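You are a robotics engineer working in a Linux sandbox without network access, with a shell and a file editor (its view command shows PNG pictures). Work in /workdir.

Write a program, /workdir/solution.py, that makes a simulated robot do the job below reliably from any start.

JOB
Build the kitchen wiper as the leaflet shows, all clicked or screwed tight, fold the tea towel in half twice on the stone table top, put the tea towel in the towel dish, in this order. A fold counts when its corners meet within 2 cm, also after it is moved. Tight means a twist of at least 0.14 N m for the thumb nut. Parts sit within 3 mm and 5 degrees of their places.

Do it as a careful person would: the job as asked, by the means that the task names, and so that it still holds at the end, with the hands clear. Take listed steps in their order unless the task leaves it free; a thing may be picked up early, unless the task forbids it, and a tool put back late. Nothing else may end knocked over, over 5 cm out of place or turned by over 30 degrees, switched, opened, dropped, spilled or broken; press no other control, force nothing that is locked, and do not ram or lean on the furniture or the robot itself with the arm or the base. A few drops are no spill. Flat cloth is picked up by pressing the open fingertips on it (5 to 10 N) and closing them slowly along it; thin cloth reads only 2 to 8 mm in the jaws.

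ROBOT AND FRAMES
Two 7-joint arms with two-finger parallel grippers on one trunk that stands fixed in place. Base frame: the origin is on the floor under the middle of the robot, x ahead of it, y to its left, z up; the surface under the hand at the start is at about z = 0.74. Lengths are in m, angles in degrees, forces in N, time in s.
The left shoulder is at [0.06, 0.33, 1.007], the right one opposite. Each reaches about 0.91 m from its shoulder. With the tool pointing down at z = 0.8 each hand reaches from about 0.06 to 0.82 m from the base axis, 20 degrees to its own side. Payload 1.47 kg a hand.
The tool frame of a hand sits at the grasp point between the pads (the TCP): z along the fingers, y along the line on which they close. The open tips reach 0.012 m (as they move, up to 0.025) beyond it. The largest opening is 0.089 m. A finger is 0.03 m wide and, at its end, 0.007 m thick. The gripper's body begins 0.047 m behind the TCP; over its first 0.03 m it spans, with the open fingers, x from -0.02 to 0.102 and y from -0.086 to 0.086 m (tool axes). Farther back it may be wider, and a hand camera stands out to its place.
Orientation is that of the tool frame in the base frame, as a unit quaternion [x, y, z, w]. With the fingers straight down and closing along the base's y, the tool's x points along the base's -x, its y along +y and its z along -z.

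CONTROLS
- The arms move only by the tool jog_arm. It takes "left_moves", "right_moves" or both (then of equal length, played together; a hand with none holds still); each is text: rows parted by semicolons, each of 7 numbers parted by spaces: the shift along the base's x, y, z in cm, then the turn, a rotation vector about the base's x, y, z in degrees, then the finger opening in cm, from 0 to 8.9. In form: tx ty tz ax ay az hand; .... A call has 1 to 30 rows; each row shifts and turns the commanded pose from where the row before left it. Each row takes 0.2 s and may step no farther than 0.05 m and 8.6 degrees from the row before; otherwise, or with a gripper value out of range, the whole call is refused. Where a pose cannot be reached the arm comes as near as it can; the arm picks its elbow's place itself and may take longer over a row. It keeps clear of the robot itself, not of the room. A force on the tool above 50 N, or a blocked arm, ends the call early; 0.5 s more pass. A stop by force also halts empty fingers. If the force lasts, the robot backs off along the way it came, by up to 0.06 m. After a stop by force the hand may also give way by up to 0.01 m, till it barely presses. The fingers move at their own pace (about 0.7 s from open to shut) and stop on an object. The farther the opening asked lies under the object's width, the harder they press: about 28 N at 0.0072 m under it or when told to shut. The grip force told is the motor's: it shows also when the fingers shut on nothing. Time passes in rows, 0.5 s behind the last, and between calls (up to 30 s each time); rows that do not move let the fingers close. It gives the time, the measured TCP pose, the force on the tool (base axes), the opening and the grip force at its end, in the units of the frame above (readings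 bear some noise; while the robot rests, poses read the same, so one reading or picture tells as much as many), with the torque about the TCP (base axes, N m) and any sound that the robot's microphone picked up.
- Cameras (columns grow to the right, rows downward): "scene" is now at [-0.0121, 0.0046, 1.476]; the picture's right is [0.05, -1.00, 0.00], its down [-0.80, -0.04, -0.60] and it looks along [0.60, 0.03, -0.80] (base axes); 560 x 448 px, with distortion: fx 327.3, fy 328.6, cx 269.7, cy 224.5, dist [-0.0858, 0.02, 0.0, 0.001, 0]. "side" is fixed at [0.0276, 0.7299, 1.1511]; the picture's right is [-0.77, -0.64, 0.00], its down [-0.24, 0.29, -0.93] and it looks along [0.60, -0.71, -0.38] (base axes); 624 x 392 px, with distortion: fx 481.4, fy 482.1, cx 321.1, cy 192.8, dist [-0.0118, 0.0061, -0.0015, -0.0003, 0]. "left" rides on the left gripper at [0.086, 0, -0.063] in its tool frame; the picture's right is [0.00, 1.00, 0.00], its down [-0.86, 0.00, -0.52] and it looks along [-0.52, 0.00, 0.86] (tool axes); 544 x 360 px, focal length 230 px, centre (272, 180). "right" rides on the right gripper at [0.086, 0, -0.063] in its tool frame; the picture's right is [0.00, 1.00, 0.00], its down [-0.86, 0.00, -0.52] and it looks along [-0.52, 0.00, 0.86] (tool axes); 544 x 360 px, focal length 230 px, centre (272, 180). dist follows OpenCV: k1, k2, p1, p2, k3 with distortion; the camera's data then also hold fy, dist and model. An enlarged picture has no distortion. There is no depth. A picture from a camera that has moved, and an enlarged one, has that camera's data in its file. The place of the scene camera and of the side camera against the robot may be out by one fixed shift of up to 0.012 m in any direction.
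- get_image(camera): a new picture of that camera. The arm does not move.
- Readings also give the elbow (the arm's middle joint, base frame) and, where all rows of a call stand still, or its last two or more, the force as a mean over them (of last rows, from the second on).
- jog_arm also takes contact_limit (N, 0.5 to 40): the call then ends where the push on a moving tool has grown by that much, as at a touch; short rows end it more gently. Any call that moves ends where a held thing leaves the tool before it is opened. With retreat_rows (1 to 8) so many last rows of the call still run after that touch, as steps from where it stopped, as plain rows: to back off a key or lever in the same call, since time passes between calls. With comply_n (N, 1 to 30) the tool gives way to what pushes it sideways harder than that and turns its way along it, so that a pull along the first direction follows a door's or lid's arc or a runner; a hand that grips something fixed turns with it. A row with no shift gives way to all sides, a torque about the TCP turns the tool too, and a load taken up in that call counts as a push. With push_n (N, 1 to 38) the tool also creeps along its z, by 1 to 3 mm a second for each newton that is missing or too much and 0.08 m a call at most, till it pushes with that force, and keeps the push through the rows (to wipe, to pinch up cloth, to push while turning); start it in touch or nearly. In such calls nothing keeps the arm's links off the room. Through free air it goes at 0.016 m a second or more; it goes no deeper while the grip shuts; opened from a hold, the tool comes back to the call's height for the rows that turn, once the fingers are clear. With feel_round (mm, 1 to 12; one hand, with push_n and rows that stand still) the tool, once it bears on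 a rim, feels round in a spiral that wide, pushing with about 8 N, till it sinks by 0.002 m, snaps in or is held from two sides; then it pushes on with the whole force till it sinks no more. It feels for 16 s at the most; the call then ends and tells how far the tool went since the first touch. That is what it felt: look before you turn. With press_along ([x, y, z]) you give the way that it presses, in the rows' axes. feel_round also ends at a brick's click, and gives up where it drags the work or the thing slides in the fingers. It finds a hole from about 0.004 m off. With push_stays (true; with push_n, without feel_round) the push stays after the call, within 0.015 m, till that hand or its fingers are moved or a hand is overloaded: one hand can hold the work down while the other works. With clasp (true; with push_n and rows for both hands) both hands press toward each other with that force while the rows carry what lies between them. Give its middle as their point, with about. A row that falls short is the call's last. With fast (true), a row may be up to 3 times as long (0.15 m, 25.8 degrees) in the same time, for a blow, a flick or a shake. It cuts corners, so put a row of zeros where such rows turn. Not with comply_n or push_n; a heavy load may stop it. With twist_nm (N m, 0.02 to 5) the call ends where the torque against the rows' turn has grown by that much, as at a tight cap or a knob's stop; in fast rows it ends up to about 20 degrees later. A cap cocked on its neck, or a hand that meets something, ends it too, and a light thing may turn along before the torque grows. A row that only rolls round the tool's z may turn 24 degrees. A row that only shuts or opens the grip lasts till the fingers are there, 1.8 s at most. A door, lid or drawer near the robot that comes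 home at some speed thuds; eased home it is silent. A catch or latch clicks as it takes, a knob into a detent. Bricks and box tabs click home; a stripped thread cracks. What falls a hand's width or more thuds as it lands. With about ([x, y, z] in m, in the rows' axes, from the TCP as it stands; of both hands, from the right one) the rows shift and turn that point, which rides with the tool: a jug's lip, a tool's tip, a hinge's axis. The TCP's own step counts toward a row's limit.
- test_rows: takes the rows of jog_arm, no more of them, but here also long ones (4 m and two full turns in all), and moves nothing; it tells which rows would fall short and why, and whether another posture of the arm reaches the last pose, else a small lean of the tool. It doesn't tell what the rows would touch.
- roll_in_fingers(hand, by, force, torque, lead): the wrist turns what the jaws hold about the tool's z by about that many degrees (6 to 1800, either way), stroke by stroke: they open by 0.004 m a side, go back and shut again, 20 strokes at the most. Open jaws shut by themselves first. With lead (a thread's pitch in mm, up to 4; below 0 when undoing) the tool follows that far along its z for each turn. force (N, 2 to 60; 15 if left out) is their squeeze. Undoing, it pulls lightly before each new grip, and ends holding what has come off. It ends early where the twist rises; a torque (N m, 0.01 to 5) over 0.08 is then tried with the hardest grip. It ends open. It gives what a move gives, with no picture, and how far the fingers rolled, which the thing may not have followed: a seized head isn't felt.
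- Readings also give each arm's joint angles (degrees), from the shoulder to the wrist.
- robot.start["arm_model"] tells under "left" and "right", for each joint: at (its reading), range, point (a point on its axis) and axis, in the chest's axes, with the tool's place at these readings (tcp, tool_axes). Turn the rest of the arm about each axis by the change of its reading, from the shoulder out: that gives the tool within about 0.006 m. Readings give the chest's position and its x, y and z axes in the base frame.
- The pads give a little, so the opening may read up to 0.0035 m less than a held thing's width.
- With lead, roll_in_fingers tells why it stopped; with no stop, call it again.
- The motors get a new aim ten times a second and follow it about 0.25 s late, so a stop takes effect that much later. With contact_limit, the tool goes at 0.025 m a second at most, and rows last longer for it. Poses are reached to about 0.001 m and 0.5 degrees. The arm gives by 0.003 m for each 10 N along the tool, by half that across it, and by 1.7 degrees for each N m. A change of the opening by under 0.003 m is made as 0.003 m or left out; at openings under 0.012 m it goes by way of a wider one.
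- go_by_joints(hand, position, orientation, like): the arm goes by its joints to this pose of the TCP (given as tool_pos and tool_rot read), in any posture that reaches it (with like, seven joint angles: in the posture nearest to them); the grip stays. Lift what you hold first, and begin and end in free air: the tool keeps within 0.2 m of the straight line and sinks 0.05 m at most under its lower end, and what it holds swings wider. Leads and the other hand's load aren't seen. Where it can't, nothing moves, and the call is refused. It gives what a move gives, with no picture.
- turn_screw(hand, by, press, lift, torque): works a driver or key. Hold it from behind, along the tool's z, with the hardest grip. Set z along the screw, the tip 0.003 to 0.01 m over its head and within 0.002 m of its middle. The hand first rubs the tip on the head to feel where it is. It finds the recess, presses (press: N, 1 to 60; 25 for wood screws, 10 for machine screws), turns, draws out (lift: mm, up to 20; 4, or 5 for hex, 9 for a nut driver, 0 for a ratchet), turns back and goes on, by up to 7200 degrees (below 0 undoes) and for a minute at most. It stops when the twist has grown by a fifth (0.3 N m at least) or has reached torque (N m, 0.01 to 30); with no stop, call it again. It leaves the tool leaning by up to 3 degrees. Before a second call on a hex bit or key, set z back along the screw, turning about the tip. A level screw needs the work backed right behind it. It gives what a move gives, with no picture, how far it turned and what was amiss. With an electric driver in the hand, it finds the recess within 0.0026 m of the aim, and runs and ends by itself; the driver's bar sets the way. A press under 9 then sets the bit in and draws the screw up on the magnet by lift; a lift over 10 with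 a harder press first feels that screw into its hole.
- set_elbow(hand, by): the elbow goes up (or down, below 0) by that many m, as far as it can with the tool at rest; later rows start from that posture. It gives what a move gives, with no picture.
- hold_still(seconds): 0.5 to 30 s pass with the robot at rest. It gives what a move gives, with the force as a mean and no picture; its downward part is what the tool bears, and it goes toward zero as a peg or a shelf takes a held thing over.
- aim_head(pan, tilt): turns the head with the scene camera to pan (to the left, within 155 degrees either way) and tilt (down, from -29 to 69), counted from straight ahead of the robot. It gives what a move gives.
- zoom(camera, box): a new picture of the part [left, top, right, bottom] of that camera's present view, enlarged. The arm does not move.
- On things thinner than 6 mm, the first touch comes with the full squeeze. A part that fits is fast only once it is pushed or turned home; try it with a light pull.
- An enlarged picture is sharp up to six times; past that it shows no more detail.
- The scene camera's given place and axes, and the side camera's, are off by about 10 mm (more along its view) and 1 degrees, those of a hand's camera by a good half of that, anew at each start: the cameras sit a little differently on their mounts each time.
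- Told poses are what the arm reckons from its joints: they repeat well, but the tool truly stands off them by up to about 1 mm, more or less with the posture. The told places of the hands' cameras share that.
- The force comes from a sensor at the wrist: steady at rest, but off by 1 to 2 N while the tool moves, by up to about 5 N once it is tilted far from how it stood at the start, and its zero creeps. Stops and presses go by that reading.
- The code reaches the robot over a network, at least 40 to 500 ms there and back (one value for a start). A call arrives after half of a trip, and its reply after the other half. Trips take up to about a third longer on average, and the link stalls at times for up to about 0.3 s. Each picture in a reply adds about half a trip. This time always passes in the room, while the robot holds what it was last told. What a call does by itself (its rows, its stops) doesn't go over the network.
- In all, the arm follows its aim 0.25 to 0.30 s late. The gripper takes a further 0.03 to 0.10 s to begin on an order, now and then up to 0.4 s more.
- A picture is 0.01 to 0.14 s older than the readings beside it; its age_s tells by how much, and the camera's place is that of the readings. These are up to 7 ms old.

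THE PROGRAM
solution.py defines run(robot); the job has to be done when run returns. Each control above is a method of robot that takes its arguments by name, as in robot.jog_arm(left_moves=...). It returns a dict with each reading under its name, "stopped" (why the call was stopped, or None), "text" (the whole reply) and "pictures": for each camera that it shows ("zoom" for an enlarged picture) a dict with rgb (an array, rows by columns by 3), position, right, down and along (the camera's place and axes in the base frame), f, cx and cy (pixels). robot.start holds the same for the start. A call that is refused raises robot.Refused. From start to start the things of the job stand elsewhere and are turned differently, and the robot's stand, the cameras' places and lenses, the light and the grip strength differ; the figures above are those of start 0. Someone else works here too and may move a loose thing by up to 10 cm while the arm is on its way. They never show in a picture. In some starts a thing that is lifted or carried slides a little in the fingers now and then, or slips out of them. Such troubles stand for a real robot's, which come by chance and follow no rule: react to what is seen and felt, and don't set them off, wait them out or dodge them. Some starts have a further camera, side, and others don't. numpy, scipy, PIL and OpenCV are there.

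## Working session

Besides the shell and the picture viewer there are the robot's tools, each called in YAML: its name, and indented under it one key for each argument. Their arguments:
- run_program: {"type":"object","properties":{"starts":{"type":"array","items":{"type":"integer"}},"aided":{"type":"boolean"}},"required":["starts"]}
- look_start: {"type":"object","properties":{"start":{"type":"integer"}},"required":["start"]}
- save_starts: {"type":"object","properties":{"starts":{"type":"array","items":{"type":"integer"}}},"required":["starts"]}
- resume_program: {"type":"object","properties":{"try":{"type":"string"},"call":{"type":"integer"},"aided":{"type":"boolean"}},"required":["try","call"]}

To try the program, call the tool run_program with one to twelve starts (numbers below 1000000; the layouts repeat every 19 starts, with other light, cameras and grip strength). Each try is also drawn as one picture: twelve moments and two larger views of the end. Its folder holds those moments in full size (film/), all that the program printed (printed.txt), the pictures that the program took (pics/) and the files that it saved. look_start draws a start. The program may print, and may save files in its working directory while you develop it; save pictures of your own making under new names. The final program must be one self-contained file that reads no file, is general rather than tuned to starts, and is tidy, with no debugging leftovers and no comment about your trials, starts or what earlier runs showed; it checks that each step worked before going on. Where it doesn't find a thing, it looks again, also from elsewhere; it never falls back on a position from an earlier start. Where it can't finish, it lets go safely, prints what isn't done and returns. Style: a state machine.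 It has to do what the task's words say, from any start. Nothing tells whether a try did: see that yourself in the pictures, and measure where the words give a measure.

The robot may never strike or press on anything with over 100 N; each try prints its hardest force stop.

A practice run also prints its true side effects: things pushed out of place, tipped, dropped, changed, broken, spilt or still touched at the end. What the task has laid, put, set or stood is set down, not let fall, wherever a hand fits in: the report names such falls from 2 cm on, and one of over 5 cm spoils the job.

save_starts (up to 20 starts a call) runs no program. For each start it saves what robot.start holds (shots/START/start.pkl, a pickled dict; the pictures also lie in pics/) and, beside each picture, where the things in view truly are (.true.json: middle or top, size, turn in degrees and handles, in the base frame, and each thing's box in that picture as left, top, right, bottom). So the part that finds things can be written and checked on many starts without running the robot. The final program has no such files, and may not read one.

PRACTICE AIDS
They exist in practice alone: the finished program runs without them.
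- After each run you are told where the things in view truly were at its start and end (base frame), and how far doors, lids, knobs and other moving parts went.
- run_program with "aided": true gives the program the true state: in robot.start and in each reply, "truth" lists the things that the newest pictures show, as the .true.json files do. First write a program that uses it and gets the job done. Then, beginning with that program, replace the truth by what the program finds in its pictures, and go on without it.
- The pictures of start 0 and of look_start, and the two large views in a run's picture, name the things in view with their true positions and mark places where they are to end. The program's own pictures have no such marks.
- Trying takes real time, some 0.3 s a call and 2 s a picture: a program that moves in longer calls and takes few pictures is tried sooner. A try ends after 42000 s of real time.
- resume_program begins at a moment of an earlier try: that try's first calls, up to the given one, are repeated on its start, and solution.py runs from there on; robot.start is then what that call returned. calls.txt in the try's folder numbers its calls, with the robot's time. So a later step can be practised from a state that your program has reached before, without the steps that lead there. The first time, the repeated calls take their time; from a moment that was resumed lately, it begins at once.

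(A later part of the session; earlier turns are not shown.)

```bash
cd /workdir/dev; cat p1_motion.py; cat xdev.py xj.py xk.py; cat sub.py
```

```text
# ---------------------------------------------------------------- arms

FINGERS_DOWN = np.diag([-1.0, 1.0, -1.0])
WIDE_OPEN = 0.089
CAMERA_IN_TOOL = np.array([0.086, 0.0, -0.063])
ROW_SHIFT, ROW_TURN, MAX_ROWS = 0.045, 8.0, 30
ROLL_MARGIN = 28.0
UPPER_ARM, FOREARM, WRIST, HAND = 0.297, 0.351, 0.076, 0.247
GIVE, STRETCH = 0.00047, 0.00012  # m for each N of a push: along the fingers, and outwards


def tool_frame(pos, yaw, lean=(0.0, 0.0, 0.0)):
    """Fingers down, the hand camera looking along `yaw`, then leant by a rotation vector."""
    return Frame(np.array(pos, float), turn_by(lean) @ turn_z(yaw) @ FINGERS_DOWN)


def yaw_and_lean(tool):
    fingers = tool.axes[:, 2]
    lean = unit(np.cross(-UP, fingers)) * math.degrees(math.acos(np.clip(-fingers[2], -1, 1)))
    return bearing(-(turn_by(-lean) @ tool.axes)[:, 0]), lean


def lean_towards(direction, angle):
    """The lean that points the fingers this far out of the vertical, along a bearing."""
    return angle * heading(direction - 90.0)


def tip_length(opening):
    """How far the fingertips reach beyond the tool's grasp point."""
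    return np.interp(opening, [0.0, 0.016, 0.03, 0.048, 0.07, 0.089],
                     [0.0247, 0.025, 0.0246, 0.023, 0.0186, 0.0122])


class Arm:
    """One arm with its gripper. It keeps track of the pose that it was last told."""

    def __init__(self, body, side):
        self.body, self.side = body, side
        self.model = {key: np.array(value, float)
                      for key, value in body.robot.start["arm_model"][side].items()}
        self.chest = Frame(np.array(body.readings["chest position"], float),
                           np.array(body.readings["chest axes"], float).T)
        self.shoulder = self.chest.world(self.model["point"][0])
        self.aim = self.pose
        self.opening = min(self.width, WIDE_OPEN)

    def reading(self, name):
        return self.body.readings[f"{self.side}_{name}"]

    @property
    def pose(self):
        return Frame(np.array(self.reading("tool_pos"), float),
                     Rotation.from_quat(self.reading("tool_rot")).as_matrix())

    @property
    def width(self):
        return self.reading("grip_width")

    @property
    def holds_something(self):
        return self.reading("finger_force") > 2 and self.width > self.opening + 0.5 * MM

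    @property
    def force(self):
        return np.array(self.reading("contact_force"), float)

    @property
    def torque(self):
        return np.array(self.reading("torque"), float)

    @property
    def is_contorted(self):
        """Whether the joints have drifted away from the plain posture with the elbow up."""
        _, _, upper_arm, _, forearm, wrist, _ = self.reading("joint angles")
        return max(abs(upper_arm), abs(forearm)) > 45 or wrist < 5

    def azimuth(self, point):
        return bearing(np.asarray(point) - self.shoulder)

    def roll(self, tool):
        """The hand's yaw against the arm's direction; the wrist cannot turn through 0."""
        return (yaw_and_lean(tool)[0] - self.azimuth(tool.world([0, 0, -0.25]))) % 360.0

    def spare_reach(self, tool):
        """How much farther the arm could stretch at this pose; below 0 it cannot take it."""
        if not ROLL_MARGIN <= self.roll(tool) <= 360.0 - ROLL_MARGIN:
            return -1.0
        fingers = tool.axes[:, 2]
        to_wrist = tool.pos - HAND * fingers - self.shoulder
        along = to_wrist @ fingers
        across = np.linalg.norm(to_wrist - along * fingers) - WRIST
        return UPPER_ARM + FOREARM - math.hypot(along, across)

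    def within_reach(self, tool):
        """The pose, drawn towards the shoulder as far as it lies beyond the arm's reach."""
        spare = self.spare_reach(tool)
        return tool.shifted(1.3 * spare * heading(self.azimuth(tool.pos))) if -1 < spare < 0 else tool

    def balls(self, tool):
        """Middles of balls that together cover the forearm and the hand, with the elbow up."""
        fingers = tool.axes[:, 2]
        flange = tool.pos - HAND * fingers
        wrist = flange - WRIST * unit(np.cross(np.cross(fingers, flange - self.shoulder), fingers))
        line, length = unit(wrist - self.shoulder), np.linalg.norm(wrist - self.shoulder)
        along = (UPPER_ARM ** 2 - FOREARM ** 2 + length ** 2) / (2 * length)
        elbow = self.shoulder + along * line + math.sqrt(max(UPPER_ARM ** 2 - along ** 2, 0)) * unit(UP - line[2] * line)
        return np.vstack([np.linspace(elbow, wrist, 7), np.linspace(flange, tool.pos - 0.08 * fingers, 4),
                          tool.world([[0.06, 0, -0.09], [0, 0.008, -0.07], [0, -0.008, -0.07]])])

    def poses_between(self, start, goal, step, least=1):
        (yaw, lean), (goal_yaw, goal_lean) = yaw_and_lean(start), yaw_and_lean(goal)
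        turn = wrap(goal_yaw - yaw)
        turn += 360.0 * round((self.roll(goal) - self.roll(start) - turn) / 360.0)
        angle = math.hypot(turn, np.linalg.norm(goal_lean - lean)) * (1 + start.tilt / 200)
        count = max(least, math.ceil(np.linalg.norm(goal.pos - start.pos) / step),
                    math.ceil(angle / ROW_TURN))
        return [tool_frame(start.pos + t * (goal.pos - start.pos), yaw + t * turn,
                           lean + t * (goal_lean - lean))
                for t in np.arange(1, count + 1) / count]

    def path(self, goals, step=ROW_SHIFT):
        """Poses, a row apart, through the goals; each goal is held for a row."""
        poses = [self.aim]
        for goal in goals:
            poses += self.poses_between(poses[-1], goal, step) + [goal]
        return poses[1:-1]

    def rows(self, poses, openings=None):
        text = []
        for before, after, opening in zip([self.aim] + poses, poses, openings or itertools.repeat(self.opening)):
            numbers = [*100 * (after.pos - before.pos),
                       *rotation_vector(after.axes @ before.axes.T), 100 * opening]
            text.append(" ".join(f"{number:.4f}" for number in numbers))
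        return "; ".join(text)

    def move(self, *goals, step=ROW_SHIFT, opening=None, **options):
        if opening is not None:
            self.opening = min(opening, WIDE_OPEN)
        return self.body.play({self: self.path(goals, step)}, **options)

    def stay(self, rows=1, opening=None, **options):
        if opening is not None:
            self.opening = min(opening, WIDE_OPEN)
        return self.body.play({self: [self.aim] * rows}, **options)

    def has_arrived(self, goal, tolerance=0.006):
        """After a move through free air: whether the hand is at its goal. The aim is kept from drifting off."""
        pose = self.pose
        share = 0.3 if np.linalg.norm(pose.pos - self.aim.pos) < 0.006 else 1.0
        self.aim = Frame(self.aim.pos + share * (pose.pos - self.aim.pos),
                         turn_by(share * rotation_vector(pose.axes @ self.aim.axes.T)) @ self.aim.axes)
        return np.linalg.norm(pose.pos - goal.pos) < tolerance

    def reach(self, *goals, **options):
        """Move through free air, and insist on arriving."""
        for way in (goals, goals[-1:]):
            if self.move(*way, **options)["stopped"]:
                break
            if self.has_arrived(goals[-1]):
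                return
        raise Setback(f"the {self.side} hand did not get where it was sent")

    def lower(self, goal, limit, step=0.005):
        """Go towards the goal until a touch; returns the height that is left."""
        self.move(goal, step=step, contact_limit=limit)
        return self.pose.pos[2] - goal.pos[2]

    def come_down_to(self, goal):
        """Descend to the goal and make up for what the joints' friction keeps it off."""
        self.reach(goal, step=0.006)
        pose = self.pose
        self.move(Frame(2 * goal.pos - at_height(pose.pos, goal.pos[2]), goal.axes @ pose.axes.T @ goal.axes))

    def drawn_in(self, force):
        """The shift that makes up for how the arm stretches outwards when it pushes down."""
        return -STRETCH * force * heading(self.azimuth(self.aim.pos))

    def push(self, force, before=0.0, rows=3, **options):
        """Raise the push along the fingers to this force."""
        poses = [self.aim.shifted(self.drawn_in(force - before) * row / rows) for row in range(1, rows + 1)]
        return self.body.play({self: poses}, push_n=force, **options)

    def shut_slowly(self, force, step=0.004):
        """Shut the fingers bit by bit while they push with this force."""
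        openings = [*np.arange(self.opening - step, 0.012, -step), 0.0, 0.0]
        moves = self.rows([self.aim] * len(openings), openings)
        self.body.call("jog_arm", push_n=force, **{f"{self.side}_moves": moves})
        self.aim, self.opening = self.pose, 0.0

    def spin(self, angle, rate=23.0, **options):
        """Roll about the fingers, clockwise as seen from above, by `rate` degrees a row."""
        turns = np.linspace(0, angle, math.ceil(abs(angle) / rate) + 1)[1:] if angle else [0.0]
        return self.body.play({self: [self.aim @ Frame.level([0, 0, 0], turn) for turn in turns]}, **options)

    def back_off(self, height):
        """Rise from a push, which leaves the commanded pose an unknown way under the tool."""
        goal = self.pose.raised(height)
        self.move(self.aim.raised(height))
        self.aim = self.pose
        if goal.pos[2] - self.pose.pos[2] > 3 * MM:
            self.move(goal)

    def take_posture(self, goal):
        """Go to the goal by the joints, into the posture with the elbow up."""
        sign = self.model["axis"][0][2]
        roll = self.roll(goal) - 180.0
        like = [sign * self.azimuth(goal.pos), 0.0, 0.0, 120.0, 0.0, 60.0, -sign * roll]
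        self.body.call("go_by_joints", hand=self.side, position=goal.pos.tolist(), like=like,
                       orientation=Rotation.from_matrix(goal.axes).as_quat().tolist())
        self.aim = goal if np.linalg.norm(self.pose.pos - goal.pos) < 3 * MM else self.pose


class Body:
    """The robot's controls and its latest readings."""

    def __init__(self, robot):
        self.robot = robot
        self.readings = dict(robot.start)
        self.sounds = []
        self.left, self.right = Arm(self, "left"), Arm(self, "right")
        self.arms = (self.left, self.right)

    def other(self, arm):
        return self.right if arm is self.left else self.left

    def call(self, control, **arguments):
        try:
            reply = getattr(self.robot, control)(**arguments)
        except self.robot.Refused as refusal:
            raise Setback(f"{control} was refused: {refusal}") from refusal
        self.readings.update(reply)
        self.sounds += re.findall("heard: (.*)", reply["text"])
        return reply

    def move_together(self, stages, step=ROW_SHIFT, **options):
        """Move the arms in step through stages; each stage gives a pose for each of them."""
        paths = {arm: [arm.aim] for arm in stages[0]}
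        for stage in stages:
            count = max(len(arm.poses_between(paths[arm][-1], goal, step)) for arm, goal in stage.items())
            for arm, goal in stage.items():
                paths[arm] += arm.poses_between(paths[arm][-1], goal, step, count)
        return self.play({arm: poses[1:] for arm, poses in paths.items()}, **options)

    def play(self, paths, **options):
        """Play a list of poses for one arm or for both, until its end or a stop."""
        length = max(map(len, paths.values()))
        paths = {arm: poses + poses[-1:] * (length - len(poses)) for arm, poses in paths.items()}
        for first in range(0, length, MAX_ROWS):
            parts = {arm: poses[first:first + MAX_ROWS] for arm, poses in paths.items()}
            moves = {f"{arm.side}_moves": arm.rows(poses) for arm, poses in parts.items()}
            reply = self.call("jog_arm", **moves, **options)
            for arm, poses in parts.items():
                strayed = reply["stopped"] or "push_n" in options or f"{arm.side} hand out of reach" in reply["text"]
                arm.aim = arm.pose if strayed else poses[-1]
            if reply["stopped"]:
                break
        return reply


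# ---- dev wrapper
import pickle, sys, io, base64, types, re, time
np.set_printoptions(precision=4,suppress=True,linewidth=200)
def truth(b,name): return [t for t in b.readings.get('truth',[]) if t['name']==name]
def extra(r):
    t=' | '.join(l for l in r['text'].split('\n') if not any(l.startswith(k) for k in('left_','right_','chest','head pan','time_s','truth')) and 'joints allow' not in l)
    return t.replace('the force on the tool changed by as much as was asked; the commanded pose now lies on the row\'s line, as far along as the tool got','TOUCH')
COUNT=[0]
LOG=open('log.txt','w')
def log(*a):
    print(*a,file=LOG); LOG.flush()
_call=Body.call
def _logged(self,control,**k):
    r=_call(self,control,**k)
    self.count=COUNT[0]=getattr(self,'count',0)+1
    if control in('zoom','get_image'):
        log(self.count,control,k.get('camera'),k.get('box')); return r
    sides=[s for s in('left','right') if s+'_moves' in k or k.get('hand')==s]
    o={a:b for a,b in k.items() if not a.endswith('_moves') and a not in('hand','like','orientation','position')}
    for s in sides:
        a=getattr(self,s); y,l=yaw_and_lean(a.pose)
        log(self.count,'t%.1f'%r['time_s'],control[:4],s[0],k.get(s+'_moves','').count(';')+1,o or '',a.pose.pos,'y%.1f l%.1f'%(y,np.linalg.norm(l)),'F',a.force.round(1),'Tz',a.reading('torque')[2],'g',a.width,a.reading('finger_force'),'J%.0f/%.0f'%tuple(a.reading('joint angles')[0:3:2]),extra(r))
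    return r
Body.call=_logged
_fit=fit_shape
def draw(view,items,name):
    if not DRAW: return
    im=np.clip(view.colour*140,0,255).astype(np.uint8); im=cv2.resize(im,None,fx=1.5,fy=1.5,interpolation=cv2.INTER_CUBIC)
    for shape,frame,*bl in items:
        for p in view.outline(shape,frame,*bl)[3]:
            cv2.circle(im,tuple(np.round(((p+0.5)*1.5-0.5)*8).astype(int).tolist()),6,(0,255,0),-1,cv2.LINE_AA,3)
    cv2.imwrite(name,im[...,::-1])
def _kinds(): return {'dish':DISH,**{'k%d'%i:k for i,k in enumerate(KINDS)},**{'w%d'%i:k for i,k in enumerate(WORK_KINDS) if i},**{'s%d'%i:k for i,k in enumerate(SEATS)}}
def _module():
    m=types.ModuleType(__name__); m.__dict__.update(globals()); sys.modules[__name__]=m
def save(obj,body,tag=''):
    _module(); ids={id(v):k for k,v in _kinds().items()}; ids[id(body.robot)]='robot'
    class P(pickle.Pickler):
        def persistent_id(s,o): return ids.get(id(o))
    body.readings.pop('pictures',None)
    with open('ck%04d.pkl'%body.count,'wb') as f: P(f).dump(obj)
    log('CHECKPOINT',body.count,tag)
def load(path,robot):
    _module(); table={**_kinds(),'robot':robot}
    class U(pickle.Unpickler):
        def persistent_load(s,k): return table[k]
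    return U(io.BytesIO(base64.b64decode(path))).load()
def report(b,bench):
    for p in bench.things:
        t=[t for t in truth(b,p.kind.name) if distance(t['centre'],p.middle)<0.04]
        log('  ',p.kind.name,p.frame.pos,round(p.frame.yaw,1),round(p.merit,2),[(x['centre'],x['yaw'],x['tilt']) for x in t])
import traceback
SHOT=[0]; T0=[]
def corners(b):
    t=truth(b,'tea towel')
    return (np.array(t[0]['own_corners']),t[0]) if t else (None,None)
def shot(b,tag):
    if not SHOTS: return
    SHOT[0]+=1; cam='side' if 'side' in b.robot.start['pictures'] and SHOTS=='side' else 'scene'
    v=View(b.call('get_image',camera=cam)['pictures'][cam]); c,t=corners(b)
    if c is not None: log('CORNERS',tag,((c-[0,0,0.74])*1000).round().astype(int).tolist(),'tip',(tip_of(b.right.pose)*1000-[0,0,740]).round(),b.right.width)
    p=np.mean([a.pose.pos for a in b.arms if a.holds_something] or [b.right.pose.pos],axis=0)
    if c is not None: p=(p+c.mean(axis=0))/2
    u=v.project(p); w=min(0.25*v.focal/v.camera.local(p)[2],v.size[1]/1.6-1); h=w*.8
    u=np.clip(u,[w,h],v.size-[w,h]); pic=b.call('zoom',camera=cam,box=[round(u[0]-w),round(u[1]-h),round(u[0]+w),round(u[1]+h)])['pictures']['zoom']
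    cv2.imwrite('s%02d_%s.png'%(SHOT[0],tag),cv2.resize(np.asarray(pic['rgb'])[...,2::-1],(480,384),interpolation=cv2.INTER_AREA))
def gaps(b,tag,haul):
    if 'truth' not in b.robot.start: return
    b.call('get_image',camera='scene'); c,t=corners(b); tip=tip_of(b.right.pose); d=truth(b,'towel dish')
    if c is None: return
    D=max(np.linalg.norm(p-q) for p in c for q in c)
    log('LAY',tag,'max %.0f'%(D*1000),'ahead',((c-tip)@heading(haul.course)*1000).round(),'side',((c-tip)@heading(haul.course+90)*1000).round(),'z',((c[:,2]-0.74)*1000).round(),b.right.width,d and d[0].get('top',d[0].get('centre'))[:2])
def seen(b,cl):
    try: _seen(b,cl)
    except Exception: log(traceback.format_exc())
def _seen(b,cl):
    SHOT[0]+=1; pl=cl.plan; im=np.clip(pl.raw*200,0,255).astype(np.uint8); im[~pl.seen]=0
    for q in pl.pixels(cl.outline[::2]).round().astype(int): im[q[1],q[0]]=(255,255,0)
    P=lambda p:tuple(pl.pixels(p).round().astype(int).tolist())
    for k in cl.corners:
        cv2.line(im,P(k.pos),P(k.pos+0.02*k.onward),(255,0,0),1); cv2.line(im,P(k.pos),P(k.pos+0.02*k.backward),(0,0,255),1)
    c,t=corners(b); txt='%.2f '%cl.lies_open
    if t:
        for i,q in enumerate(c): cv2.circle(im,P(q),2,[(255,0,0),(0,255,255),(0,0,255),(255,0,255)][i],-1)
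        D=lambda i,j:round(1000*np.linalg.norm(c[i]-c[j])); d=[D(0,1),D(2,3),D(1,2),D(0,3),D(0,2),D(1,3)]
        log('RESULT seen',cl.middle[:2].round(3),'open %.2f/%.2f'%(cl.lies_open,t['lies_open']),'merits',[(round(float(k.merit),2),round(1000*distance(k.pos,cl.outline[cl.nearest(k.pos)]),1)) for k in cl.corners],'edges',len(cl.edges),'true',d,'top',round(t['top_z']*1000-740)); txt+=str(d)
    else: log('RESULT seen',cl.middle[:2].round(3),'open %.2f/0'%cl.lies_open,'merits',[round(float(k.merit),2) for k in cl.corners])
    np.savez_compressed('s%02d_plan.npz'%SHOT[0],raw=np.clip(pl.raw*160,0,255).astype(np.uint8),colour=np.clip(pl.colour*160,0,255).astype(np.uint8),seen=pl.seen,mask=cl.mask,low=pl.low,z=pl.z,true=c if t else 0)
    for k in cl.bends: cv2.circle(im,P(k.pos),4,(255,128,0),1)
    m=np.array(P(cl.middle)); h=240; im=np.pad(im,((h,h),(h,h),(0,0)))[m[1]+20:m[1]+2*h-20,m[0]:m[0]+2*h]
    im=np.ascontiguousarray(im[::-1,::-1]); cv2.putText(im,txt,(4,434),0,0.5,(255,0,0),1); cv2.imwrite('s%02d_seen.png'%SHOT[0],im[...,::-1])
def _wrap(name):
    f=getattr(Job,name)
    def g(self):
        if name in CKS and hasattr(self.body,'count'):
            keep=self.folder.fingers.cloth; self.folder.fingers.cloth=None; save(self,self.body,name); self.folder.fingers.cloth=keep
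        if name=='find_dish': T0.append(self.body.readings['time_s'])
        log('STATE',name,self.builder.step,self.part.kind.name if self.part and name in('shift_part','take_part') else '')
        if name in('spread_towel','smooth_towel') and self.body.readings['time_s']>T0[0]+TMAX: print('TMAX'); return State.GIVE_UP
        if name==STOP[0]:
            STOP[1]-=1
            if STOP[1]<0: return State.DONE
        try: r=f(self)
        except Setback as e:
            log('SETBACK',e)
            if STOP[2]: shot(self.body,'setback'); print(e); return State.DONE
            raise
        if name in('survey','recover'): report(self.body,self.bench)
        return r
    setattr(Job,name,g)
CKS=('plan','recover','look_at_towel','set_wiper_aside','find_dish')
for _s in State:
    if hasattr(Job,_s.name.lower()) and _s.name!='GIVE_UP': _wrap(_s.name.lower())
def run(robot):
    job=load(CK,robot) if CK else Job(robot)
    if CK:
        job.state=State[job.state.name]
        if not hasattr(job.bench,'left_end') or job.bench.left_end is None: job.bench.left_end=0.62
        if not isinstance(job.bench.dish,Part): job.bench.dish=Part(DISH,Frame.level(at_height(job.bench.dish.mean(axis=0),TABLE_Z)))
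        if not hasattr(job,'folder'): job.folder=Folder(job.hands)
        for a,b in ((job,Job.__new__(Job)),(job.folder,Folder(job.hands))):
            for k,v in b.__dict__.items(): a.__dict__.setdefault(k,v)
        job.__dict__.setdefault('towel_looks',0); job.__dict__.setdefault('wiper_is_aside',(FIRST or job.state.name) in ('FIND_DISH','LOOK_AT_TOWEL'))
        if FIRST: job.state=State[FIRST]
    job.run()
def views(b,tag):
    """pictures of the held towel from the other hand"""
    L=b.left; tip=tip_of(b.right.pose); y=yaw_and_lean(b.right.pose)[0]
    SHOT[0]+=1; pic=b.call('get_image',camera='right')['pictures']['right']
    cv2.imwrite('s%02d_%s.png'%(SHOT[0],tag),cv2.resize(np.asarray(pic['rgb'])[...,2::-1],(544,360),interpolation=cv2.INTER_AREA))
def _skip(self):
    """dev: throw the parts off the table instead of building"""
    b,H=self.bench,self.hands; b.parts.append(b.work); b.work=None
    todo=sorted(b.parts,key=lambda p:p.middle[0])
    for p in todo+todo:
        if not any(p is q for q in b.parts): continue
        try:
            g=self.builder.fetching_grasp(p); a=g.arm
            H.go(a,g.tool.raised(HOVER),min(g.opening+0.006,0.089)); a.move(g.tool.raised(0.001),step=0.015); a.stay(opening=0.0)
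            yaw=a.azimuth([0.2,0,0])+a.roll(g.tool) if p.kind.is_round else None
            if yaw is None:
                y0=yaw_and_lean(g.tool)[0]; long=p.frame.yaw+(90 if p.kind is HANDLE else 0)
                yaw=min((y0+wrap(90-long,180)+k for k in (0,180)),key=lambda y:abs(a.roll(tool_frame([0.2,0,0.85],y))-180))
            a.move(a.within_reach(a.aim.raised(0.09)),b.leaflet.kept_away(a.within_reach(a.aim.raised(0.09))),tool_frame([max(b.front-0.1,0.19),0.03,0.85],yaw)); a.stay(opening=0.06)
            b.parts=[q for q in b.parts if q is not p]
            if a.is_contorted or not a.has_arrived(a.aim): H.park(a)
        except Setback as e:
            log('skip',p.kind.name,e)
            for a in self.body.arms: H.get_clear(a); H.park(a)
    self.builder.step=len(SEATS); b.work=Part(WORK_KINDS[-1],Frame.level([b.front+0.2,b.left_end-0.22,TABLE_Z],0))
    self.wiper_is_aside=True
    return State.FIND_DISH
Job.plan=_skip
def sub(f,*pairs):
    s=open(f).read()
    if isinstance(pairs[0],str): pairs=[pairs]
    for a,b in pairs:
        assert a in s,(f,a)
        s=s.replace(a,b)
    open(f,'w').write(s)
def between(f,a,b,new):
    s=open(f).read(); i=s.index(a); j=s.index(b,i) if b else len(s)
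    open(f,'w').write(s[:i]+new+s[j:])
```

```bash
cd /workdir/dev; cat p4_bench.py; cat t_sp.py; cat sumry.sh res.sh
```

```text
# ---------------------------------------------------------------- the table and its other things

TABLE_LOW, TABLE_HIGH = np.array([0.18, -0.80]), np.array([1.0, 0.72])
PARTS_LOW = np.array([0.18, -0.42])
LEAFLET_WIDTH, LEAFLET_HEIGHT = 0.42, 0.30


class Eye:
    """A hand camera, with what is known of its mount and of its colours."""

    def __init__(self, arm):
        self.arm, self.error, self.white = arm, NO_ERROR, None
        picture = arm.body.robot.start["pictures"][arm.side]
        self.size = np.array(np.shape(picture["rgb"])[1::-1], float)
        self.focal = float(picture["f"])

    def take(self, box):
        reply = self.arm.body.call("zoom", camera=self.arm.side, box=[round(side) for side in box])
        return View(reply["pictures"]["zoom"], self.error, self.arm.width, self.white)

    def look(self, points, margin=0.01):
        """An enlarged picture of the points and of a margin round them."""
        camera = self.arm.pose @ NOMINAL_MOUNT @ self.error
        offsets = block((-1, 1), (-1, 1), (0,)) / MM * margin
        local = camera.local((np.asarray(points)[:, None] + offsets).reshape(-1, 3))
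        pixels = np.clip(self.size / 2 + self.focal * local[:, :2] / np.maximum(local[:, 2:], 0.01), 0, self.size)
        half = self.size / 2 * max(0.17, *np.ptp(pixels, axis=0) / self.size)
        middle = np.clip((pixels.min(axis=0) + pixels.max(axis=0)) / 2, half, self.size - half)
        return self.take([*(middle - half), *(middle + half)])

    def look_round(self):
        """Three enlarged pictures that cover what the open fingers leave free."""
        boxes = ((0, 0, 0.55, 0.7), (0.45, 0, 1, 0.7), (0.22, 0.33, 0.78, 1))
        return [self.take(np.tile(self.size, 2) * box) for box in boxes]

    def corrected(self, views):
        return [View(view.picture, self.error, view.opening, self.white) for view in views]


def raised_points(views):
    """Points in space, from the features that two views from different places share."""
    sift, points = cv2.SIFT_create(contrastThreshold=0.02), []
    features = [sift.detectAndCompute(np.clip(view.colour[..., 1] * 140, 0, 255).astype(np.uint8), None)
                for view in views]
    for (a, (keys_a, codes_a)), (b, (keys_b, codes_b)) in itertools.combinations(zip(views, features), 2):
        base = b.camera.pos - a.camera.pos
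        if np.linalg.norm(base) < 0.05 or min(len(keys_a), len(keys_b)) < 2:
            continue
        for best, second in cv2.BFMatcher().knnMatch(codes_a, codes_b, 2):
            if best.distance < 0.8 * second.distance:
                ray_a, ray_b = a.rays(keys_a[best.queryIdx].pt), b.rays(keys_b[best.trainIdx].pt)
                depths = np.linalg.lstsq(np.c_[ray_a, -ray_b], base, rcond=None)[0]
                if depths.min() > 0.1 and np.linalg.norm(depths[0] * ray_a - depths[1] * ray_b - base) < 3 * MM:
                    points.append(a.camera.pos + depths[0] * ray_a)
    return np.reshape(points, (-1, 3))


@dataclass
class Leaflet:
    """The leaning sheet. Its frame lies on its lower edge, with x pointing away from the robot."""

    foot: Frame
    slope: float

    @classmethod
    def find(cls, views):
        points = raised_points(views) - TABLE_Z * UP
        points = points[(points[:, 2] > 0.03) & (points[:, 2] < 0.4) & (abs(points[:, 0] - 0.8) < 0.4)]
        if len(points) < 30:
            raise Setback("the leaflet was not found")
        terms = np.c_[np.ones(len(points)), points[:, 1:]]
        plane = [np.median(points[:, 0]), 0, 0]
        for scale in (0.02, 0.004):
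            plane = optimize.least_squares(lambda plane: terms @ plane - points[:, 0], plane,
                                           loss="cauchy", f_scale=scale).x
        y = np.median(points[abs(terms @ plane - points[:, 0]) < 4 * MM, 1])
        foot = Frame.level([plane[0] + plane[1] * y, y, TABLE_Z], -math.degrees(math.atan(plane[1])))
        return cls(foot, plane[2]).centred(views)

    def centred(self, views):
        """The same plane, with its middle between the edges where the sheet is brighter than the table."""
        step = 2 * MM
        across, up = np.meshgrid(np.arange(-0.36, 0.36, step), np.arange(0.006, 0.07, step))
        points = self.foot.world(np.stack([self.slope * up, across, up], axis=-1))
        rises = 0.0
        for view in views:
            pixels = view.project(points).astype(np.float32)
            light = cv2.remap(view.colour.min(axis=2), pixels[..., 0], pixels[..., 1], cv2.INTER_LINEAR)
            light[~view.shows(pixels.reshape(-1, 2)).reshape(up.shape)] = np.nan
            light = np.clip(light, 0.9, 1.3)
            rises = rises + np.nansum(light[:, 4:] - light[:, :-4], axis=0)
        width = round(LEAFLET_WIDTH / step)
        middle = across[0, 2 + np.argmax(rises[:-width] - rises[width:])] + LEAFLET_WIDTH / 2
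        return Leaflet(Frame(self.foot.world([0, middle, 0]), self.foot.axes), self.slope)

    def sheet(self, columns=2, rows=2):
        across, up = np.meshgrid(np.linspace(-0.52, 0.52, columns) * LEAFLET_WIDTH, np.linspace(0, LEAFLET_HEIGHT, rows))
        return self.foot.world(np.c_[self.slope * up.ravel(), across.ravel(), up.ravel()])

    def kept_away(self, pose, gap=0.16):
        """The pose, drawn back so far that the hand and its load can turn freely."""
        ahead, across, _ = self.foot.local(pose.pos)
        if abs(across) > LEAFLET_WIDTH / 2 + gap or ahead < -gap:
            return pose
        return pose.shifted(-(ahead + gap) * self.foot.axes[:, 0])


def table_edge(views, low, high, axis, inwards):
    """Where between two corners all views show the floor giving way to the top, going along an axis."""
    step, rises, counts = 2 * MM, 0.0, 0.0
    for view in views:
        plan = Plan(view, low, high, TABLE_Z, step)
        light, seen = (np.moveaxis(layer, axis, 0) for layer in (plan.raw.sum(axis=2), plan.seen.astype(np.uint8)))
        light = np.log(ndimage.uniform_filter1d(light, 25, axis=1) + 0.3)
        seen = ndimage.minimum_filter(seen, (7, 25))[2:-2]
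        rises = rises + (np.clip(inwards * (light[4:] - light[:-4]), -0.12, 0.12) * seen).sum(axis=1)
        counts = counts + seen.sum(axis=1)
    return low[axis] + step * (2 + int(np.argmax(rises / (counts + 200))))


def towel_mask(plan, dark_ground=np.False_):
    """The green of the towel, together with the pale stripes and the shadows in it."""
    green = cv2.medianBlur(plan.mask("green").astype(np.uint8), int(5 * MM / plan.step) | 1)
    green = np.any([np.zeros_like(green), *blobs(green, 0.00012 / plan.step ** 2)], axis=0)
    dull = plan.mask("dull") & ~dark_ground & (ndimage.distance_transform_edt(~green) < 0.025 / plan.step)
    cloth = cv2.morphologyEx((dull | green).astype(np.uint8), cv2.MORPH_CLOSE, disc(0.009 / plan.step))
    return np.any([np.zeros_like(dull), *blobs(ndimage.binary_fill_holes(cloth), 0.001 / plan.step ** 2)], axis=0)


def carved(views, mask_of, levels, bench, step=4 * MM):
    """The points at these heights that lie within a thing's outline in nearly all views."""
    points = []
    for level in levels:
        plans = [Plan(view, (bench.front - 0.01, TABLE_LOW[1]), TABLE_HIGH, TABLE_Z + level, step, bench.blinds) for view in views]
        inside = np.sum([mask_of(plan) & plan.seen for plan in plans], axis=0)
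        seen = np.sum([plan.seen for plan in plans], axis=0)
        solid = cv2.morphologyEx(((inside >= 2) & (inside >= 0.8 * seen)).astype(np.uint8), cv2.MORPH_OPEN, disc(1))
        patches = blobs(solid, 0.001 / step ** 2)
        if patches:
            points.append(plans[0].points(max(patches, key=np.sum)))
    return np.vstack([np.zeros((0, 3)), *points])


def dish_mask(plan):
    dark = cv2.morphologyEx((plan.mask("black") & ~towel_mask(plan, np.True_)).astype(np.uint8), cv2.MORPH_OPEN, disc(2))
    return ndimage.binary_fill_holes(cv2.morphologyEx(dark, cv2.MORPH_CLOSE, disc(0.02 / plan.step)))


def find_dish(views, bench):
    """The dish, where it stood before or else where the largest dark patch lies."""
    guesses = [bench.dish.frame] if bench.dish else []
    points = carved(views, dish_mask, (0.02,), bench)[:, :2]
    if len(points) > 300:
        middle, sides, angle = cv2.minAreaRect((points / MM).astype(np.float32))
        guesses.append(Frame.level(at_height(np.array(middle) * MM, TABLE_Z), angle + 90 * (sides[0] < sides[1])))
    fits = [fit_shape(DISH.shape, guess, views, reach=0.02, blinds=bench.blinds) for guess in guesses]
    frame, merit = max(fits, key=lambda fit: fit[1], default=(None, 0.0))
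    log("dish", [(f.pos, round(f.yaw), round(m, 2)) for f, m in fits])
    if merit < 0.45:
        raise Lost("the towel dish was not found")
    return Part(DISH, frame)


def merged(sightings, least_merit=0.8):
    """The parts that several views agree on, each where its closest views put it."""
    groups = []
    for part, pixel in sorted(sightings, key=lambda sighting: sighting[1] / sighting[0].merit ** 4):
        for group in groups:
            if group[0].kind is part.kind and distance(group[0].middle, part.middle) < 0.012:
                group.append(part)
                break
        else:
            groups.append([part])
    groups.sort(key=lambda group: (group[0].kind.is_round, -sum(part.merit - least_merit + 0.15 for part in group)))
    parts = []
    for group in groups:
        part = group[0]
        wanted = sum(other.kind is part.kind for other in parts) < part.kind.count
        if wanted and max(other.merit for other in group) > least_merit and not any(other.covers(part.middle) for other in parts):
            parts.append(part)
    return parts


def gaps_to_boxes(points, boxes):
    """How far each point is from the nearest of the boxes, which are given by their corners."""
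    return np.min([np.linalg.norm(np.maximum(np.maximum(box.min(axis=0) - points, points - box.max(axis=0)), 0), axis=1)
                   for box in boxes], axis=0)


class Bench:
    """What is known of the things on the table."""

    def __init__(self):
        self.parts = []
        self.work = None
        self.leaflet = self.dish = None
        self.front = self.left_end = None
        self.towel = np.zeros((0, 3))

    @property
    def things(self):
        return self.parts + ([self.work] if self.work else [])

    @property
    def blinds(self):
        return [self.leaflet.sheet()]

    def obstacles(self, *ignored, sheet=True, towel=True):
        """Points on the tops of everything that stands on the table."""
        return np.vstack([self.towel] * towel + [self.leaflet.sheet(60, 45)] * sheet
                         + [part.tops for part in [*self.things, self.dish] if part and part not in ignored])
# offline: rebuild Cloth from the old seen pictures and run the decisions
exec(open('/workdir/dev/lib.py').read().replace("os.path.dirname(os.path.abspath(__file__))","'/workdir/dev'"))
import time
def cloth_from_png(path,middle):
    im=np.array(Image.open(path).convert('RGB'))[::-1,::-1].copy(); f=im.astype(int)
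    bad=((f.max(2)==255)&(f.min(2)==0))|((f[...,0]>f[...,1]+60)); im=cv2.inpaint(im,bad.astype(np.uint8),2,cv2.INPAINT_TELEA)
    pl=Plan.__new__(Plan); pl.step=MM; pl.z=CLOTH_Z; pl.low=np.array(middle)-[0.2,0.22]; pl.raw=im.astype(np.float32)/200; pl.seen=im.max(2)>0; pl.colour=pl.raw/pl.bare_top()
    return pl
def middles(run):
    return [[float(v) for v in re.search(r'\[(.*?)\]',l).group(1).split()] for l in open(f'/workdir/runs/{run}/log.txt') if l.startswith('RESULT seen')]
class Done(Exception): pass
def dry(job):
    F=job.folder=Folder(job.hands); G=F.fingers; G.obstacles=job.bench.obstacles(towel=False)
    def take(h): print('   TAKE',[(p.arm.side,p.tip[:2].round(3),p.pitch) for p in h.pinches],'span %.3f drop %.3f'%(h.span,h.drop)); raise Done
    sl=G.slide
    def slide(*s,**k):
        try: return sl(*s,**k)
        except Done: print('   SLIDE',[(a[:2].round(3),(b-a)[:2].round(3),t) for a,b,*t in s]); raise
    def hover(*a,**k): raise Done
    G.take,G.slide,G.hover=take,slide,hover; F.tugs=int(os.environ.get("TUGS",0))
    return F
def decide(job):
    t=time.time(); st=State.SMOOTH_TOWEL if job.folder.cloth.lies_open>0.8 else State.SPREAD_TOWEL
    try:
        while st is not State.LOOK_AT_TOWEL: st=getattr(job,st.name.lower())()
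    except Done: pass
    print('   ',st.name,'%.1fs'%(time.time()-t))
CK={0:532,1:543,2:479,3:485,4:504,7:561,8:490,13:483,14:495,15:487,17:513,18:480}
if __name__=='__main__':
  for a in sys.argv[1:]:
    s,n=map(int,a.split(':')); job=load_ck(f'063_start{s}/ck{CK[s]:04d}.pkl'); F=dry(job)
    pl=cloth_from_png(f'/workdir/runs/063_start{s}/s{n:02d}_seen.png',middles(f'063_start{s}')[n-1])
    dark=pl.under(job.bench.dish.frame.world(1.3*DISH_SOLID)); dark[:max(0,round((job.bench.front-pl.low[0])/MM))]=True
    F.fingers.cloth=Cloth(pl,max(blobs(towel_mask(pl,dark)&pl.seen,5000),key=np.sum)); print(a,'%.2f'%F.cloth.lies_open); decide(job)
#!/bin/bash
# sumry.sh run : one block per start
for d in $(ls -d /workdir/runs/$1_start* | sort -t t -k3 -n); do echo "== $(basename $d): $(grep -o ' t[0-9.]*' $d/log.txt | tail -1) $(tail -1 $d/printed.txt | cut -c1-${2:-90})"
awk '/^STATE/{s=$2;n=$3; if(s~/spread|smooth|fold|even|stow/)printf "%s ",substr(s,1,6)} /^SETBACK/{printf "\n   !%s(%s) %s\n",s,n,substr($0,9,70)} /^LAY landed/{printf "[%s] ",$4} /^RESULT seen/{match($0,/open [0-9.]*/);printf "%s ",substr($0,RSTART+6,3)} END{print ""}' $d/log.txt | grep -v '^$'; done
#!/bin/bash
# res.sh run : short log + montage
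cd /workdir/runs/$1; awk '/STATE (find_dish|look_at_towel)/{f=1} f' log.txt | grep -v -e '^[0-9]* zoom' -e get_image -e CHECKPOINT | grep -e '^[A-Z ]' -e '^dish' -e reach -e "left the" -e short | cut -c1-${2:-200}; grep CHECKPOINT log.txt | awk '/towel|dish/{printf "%s ",$2}'; echo; tail -3 printed.txt | cut -c1-200; cd /workdir/dev; python3 mont.py ${3:-4} ${4:-0.9} ../runs/$1/s[0-9]*.png
```

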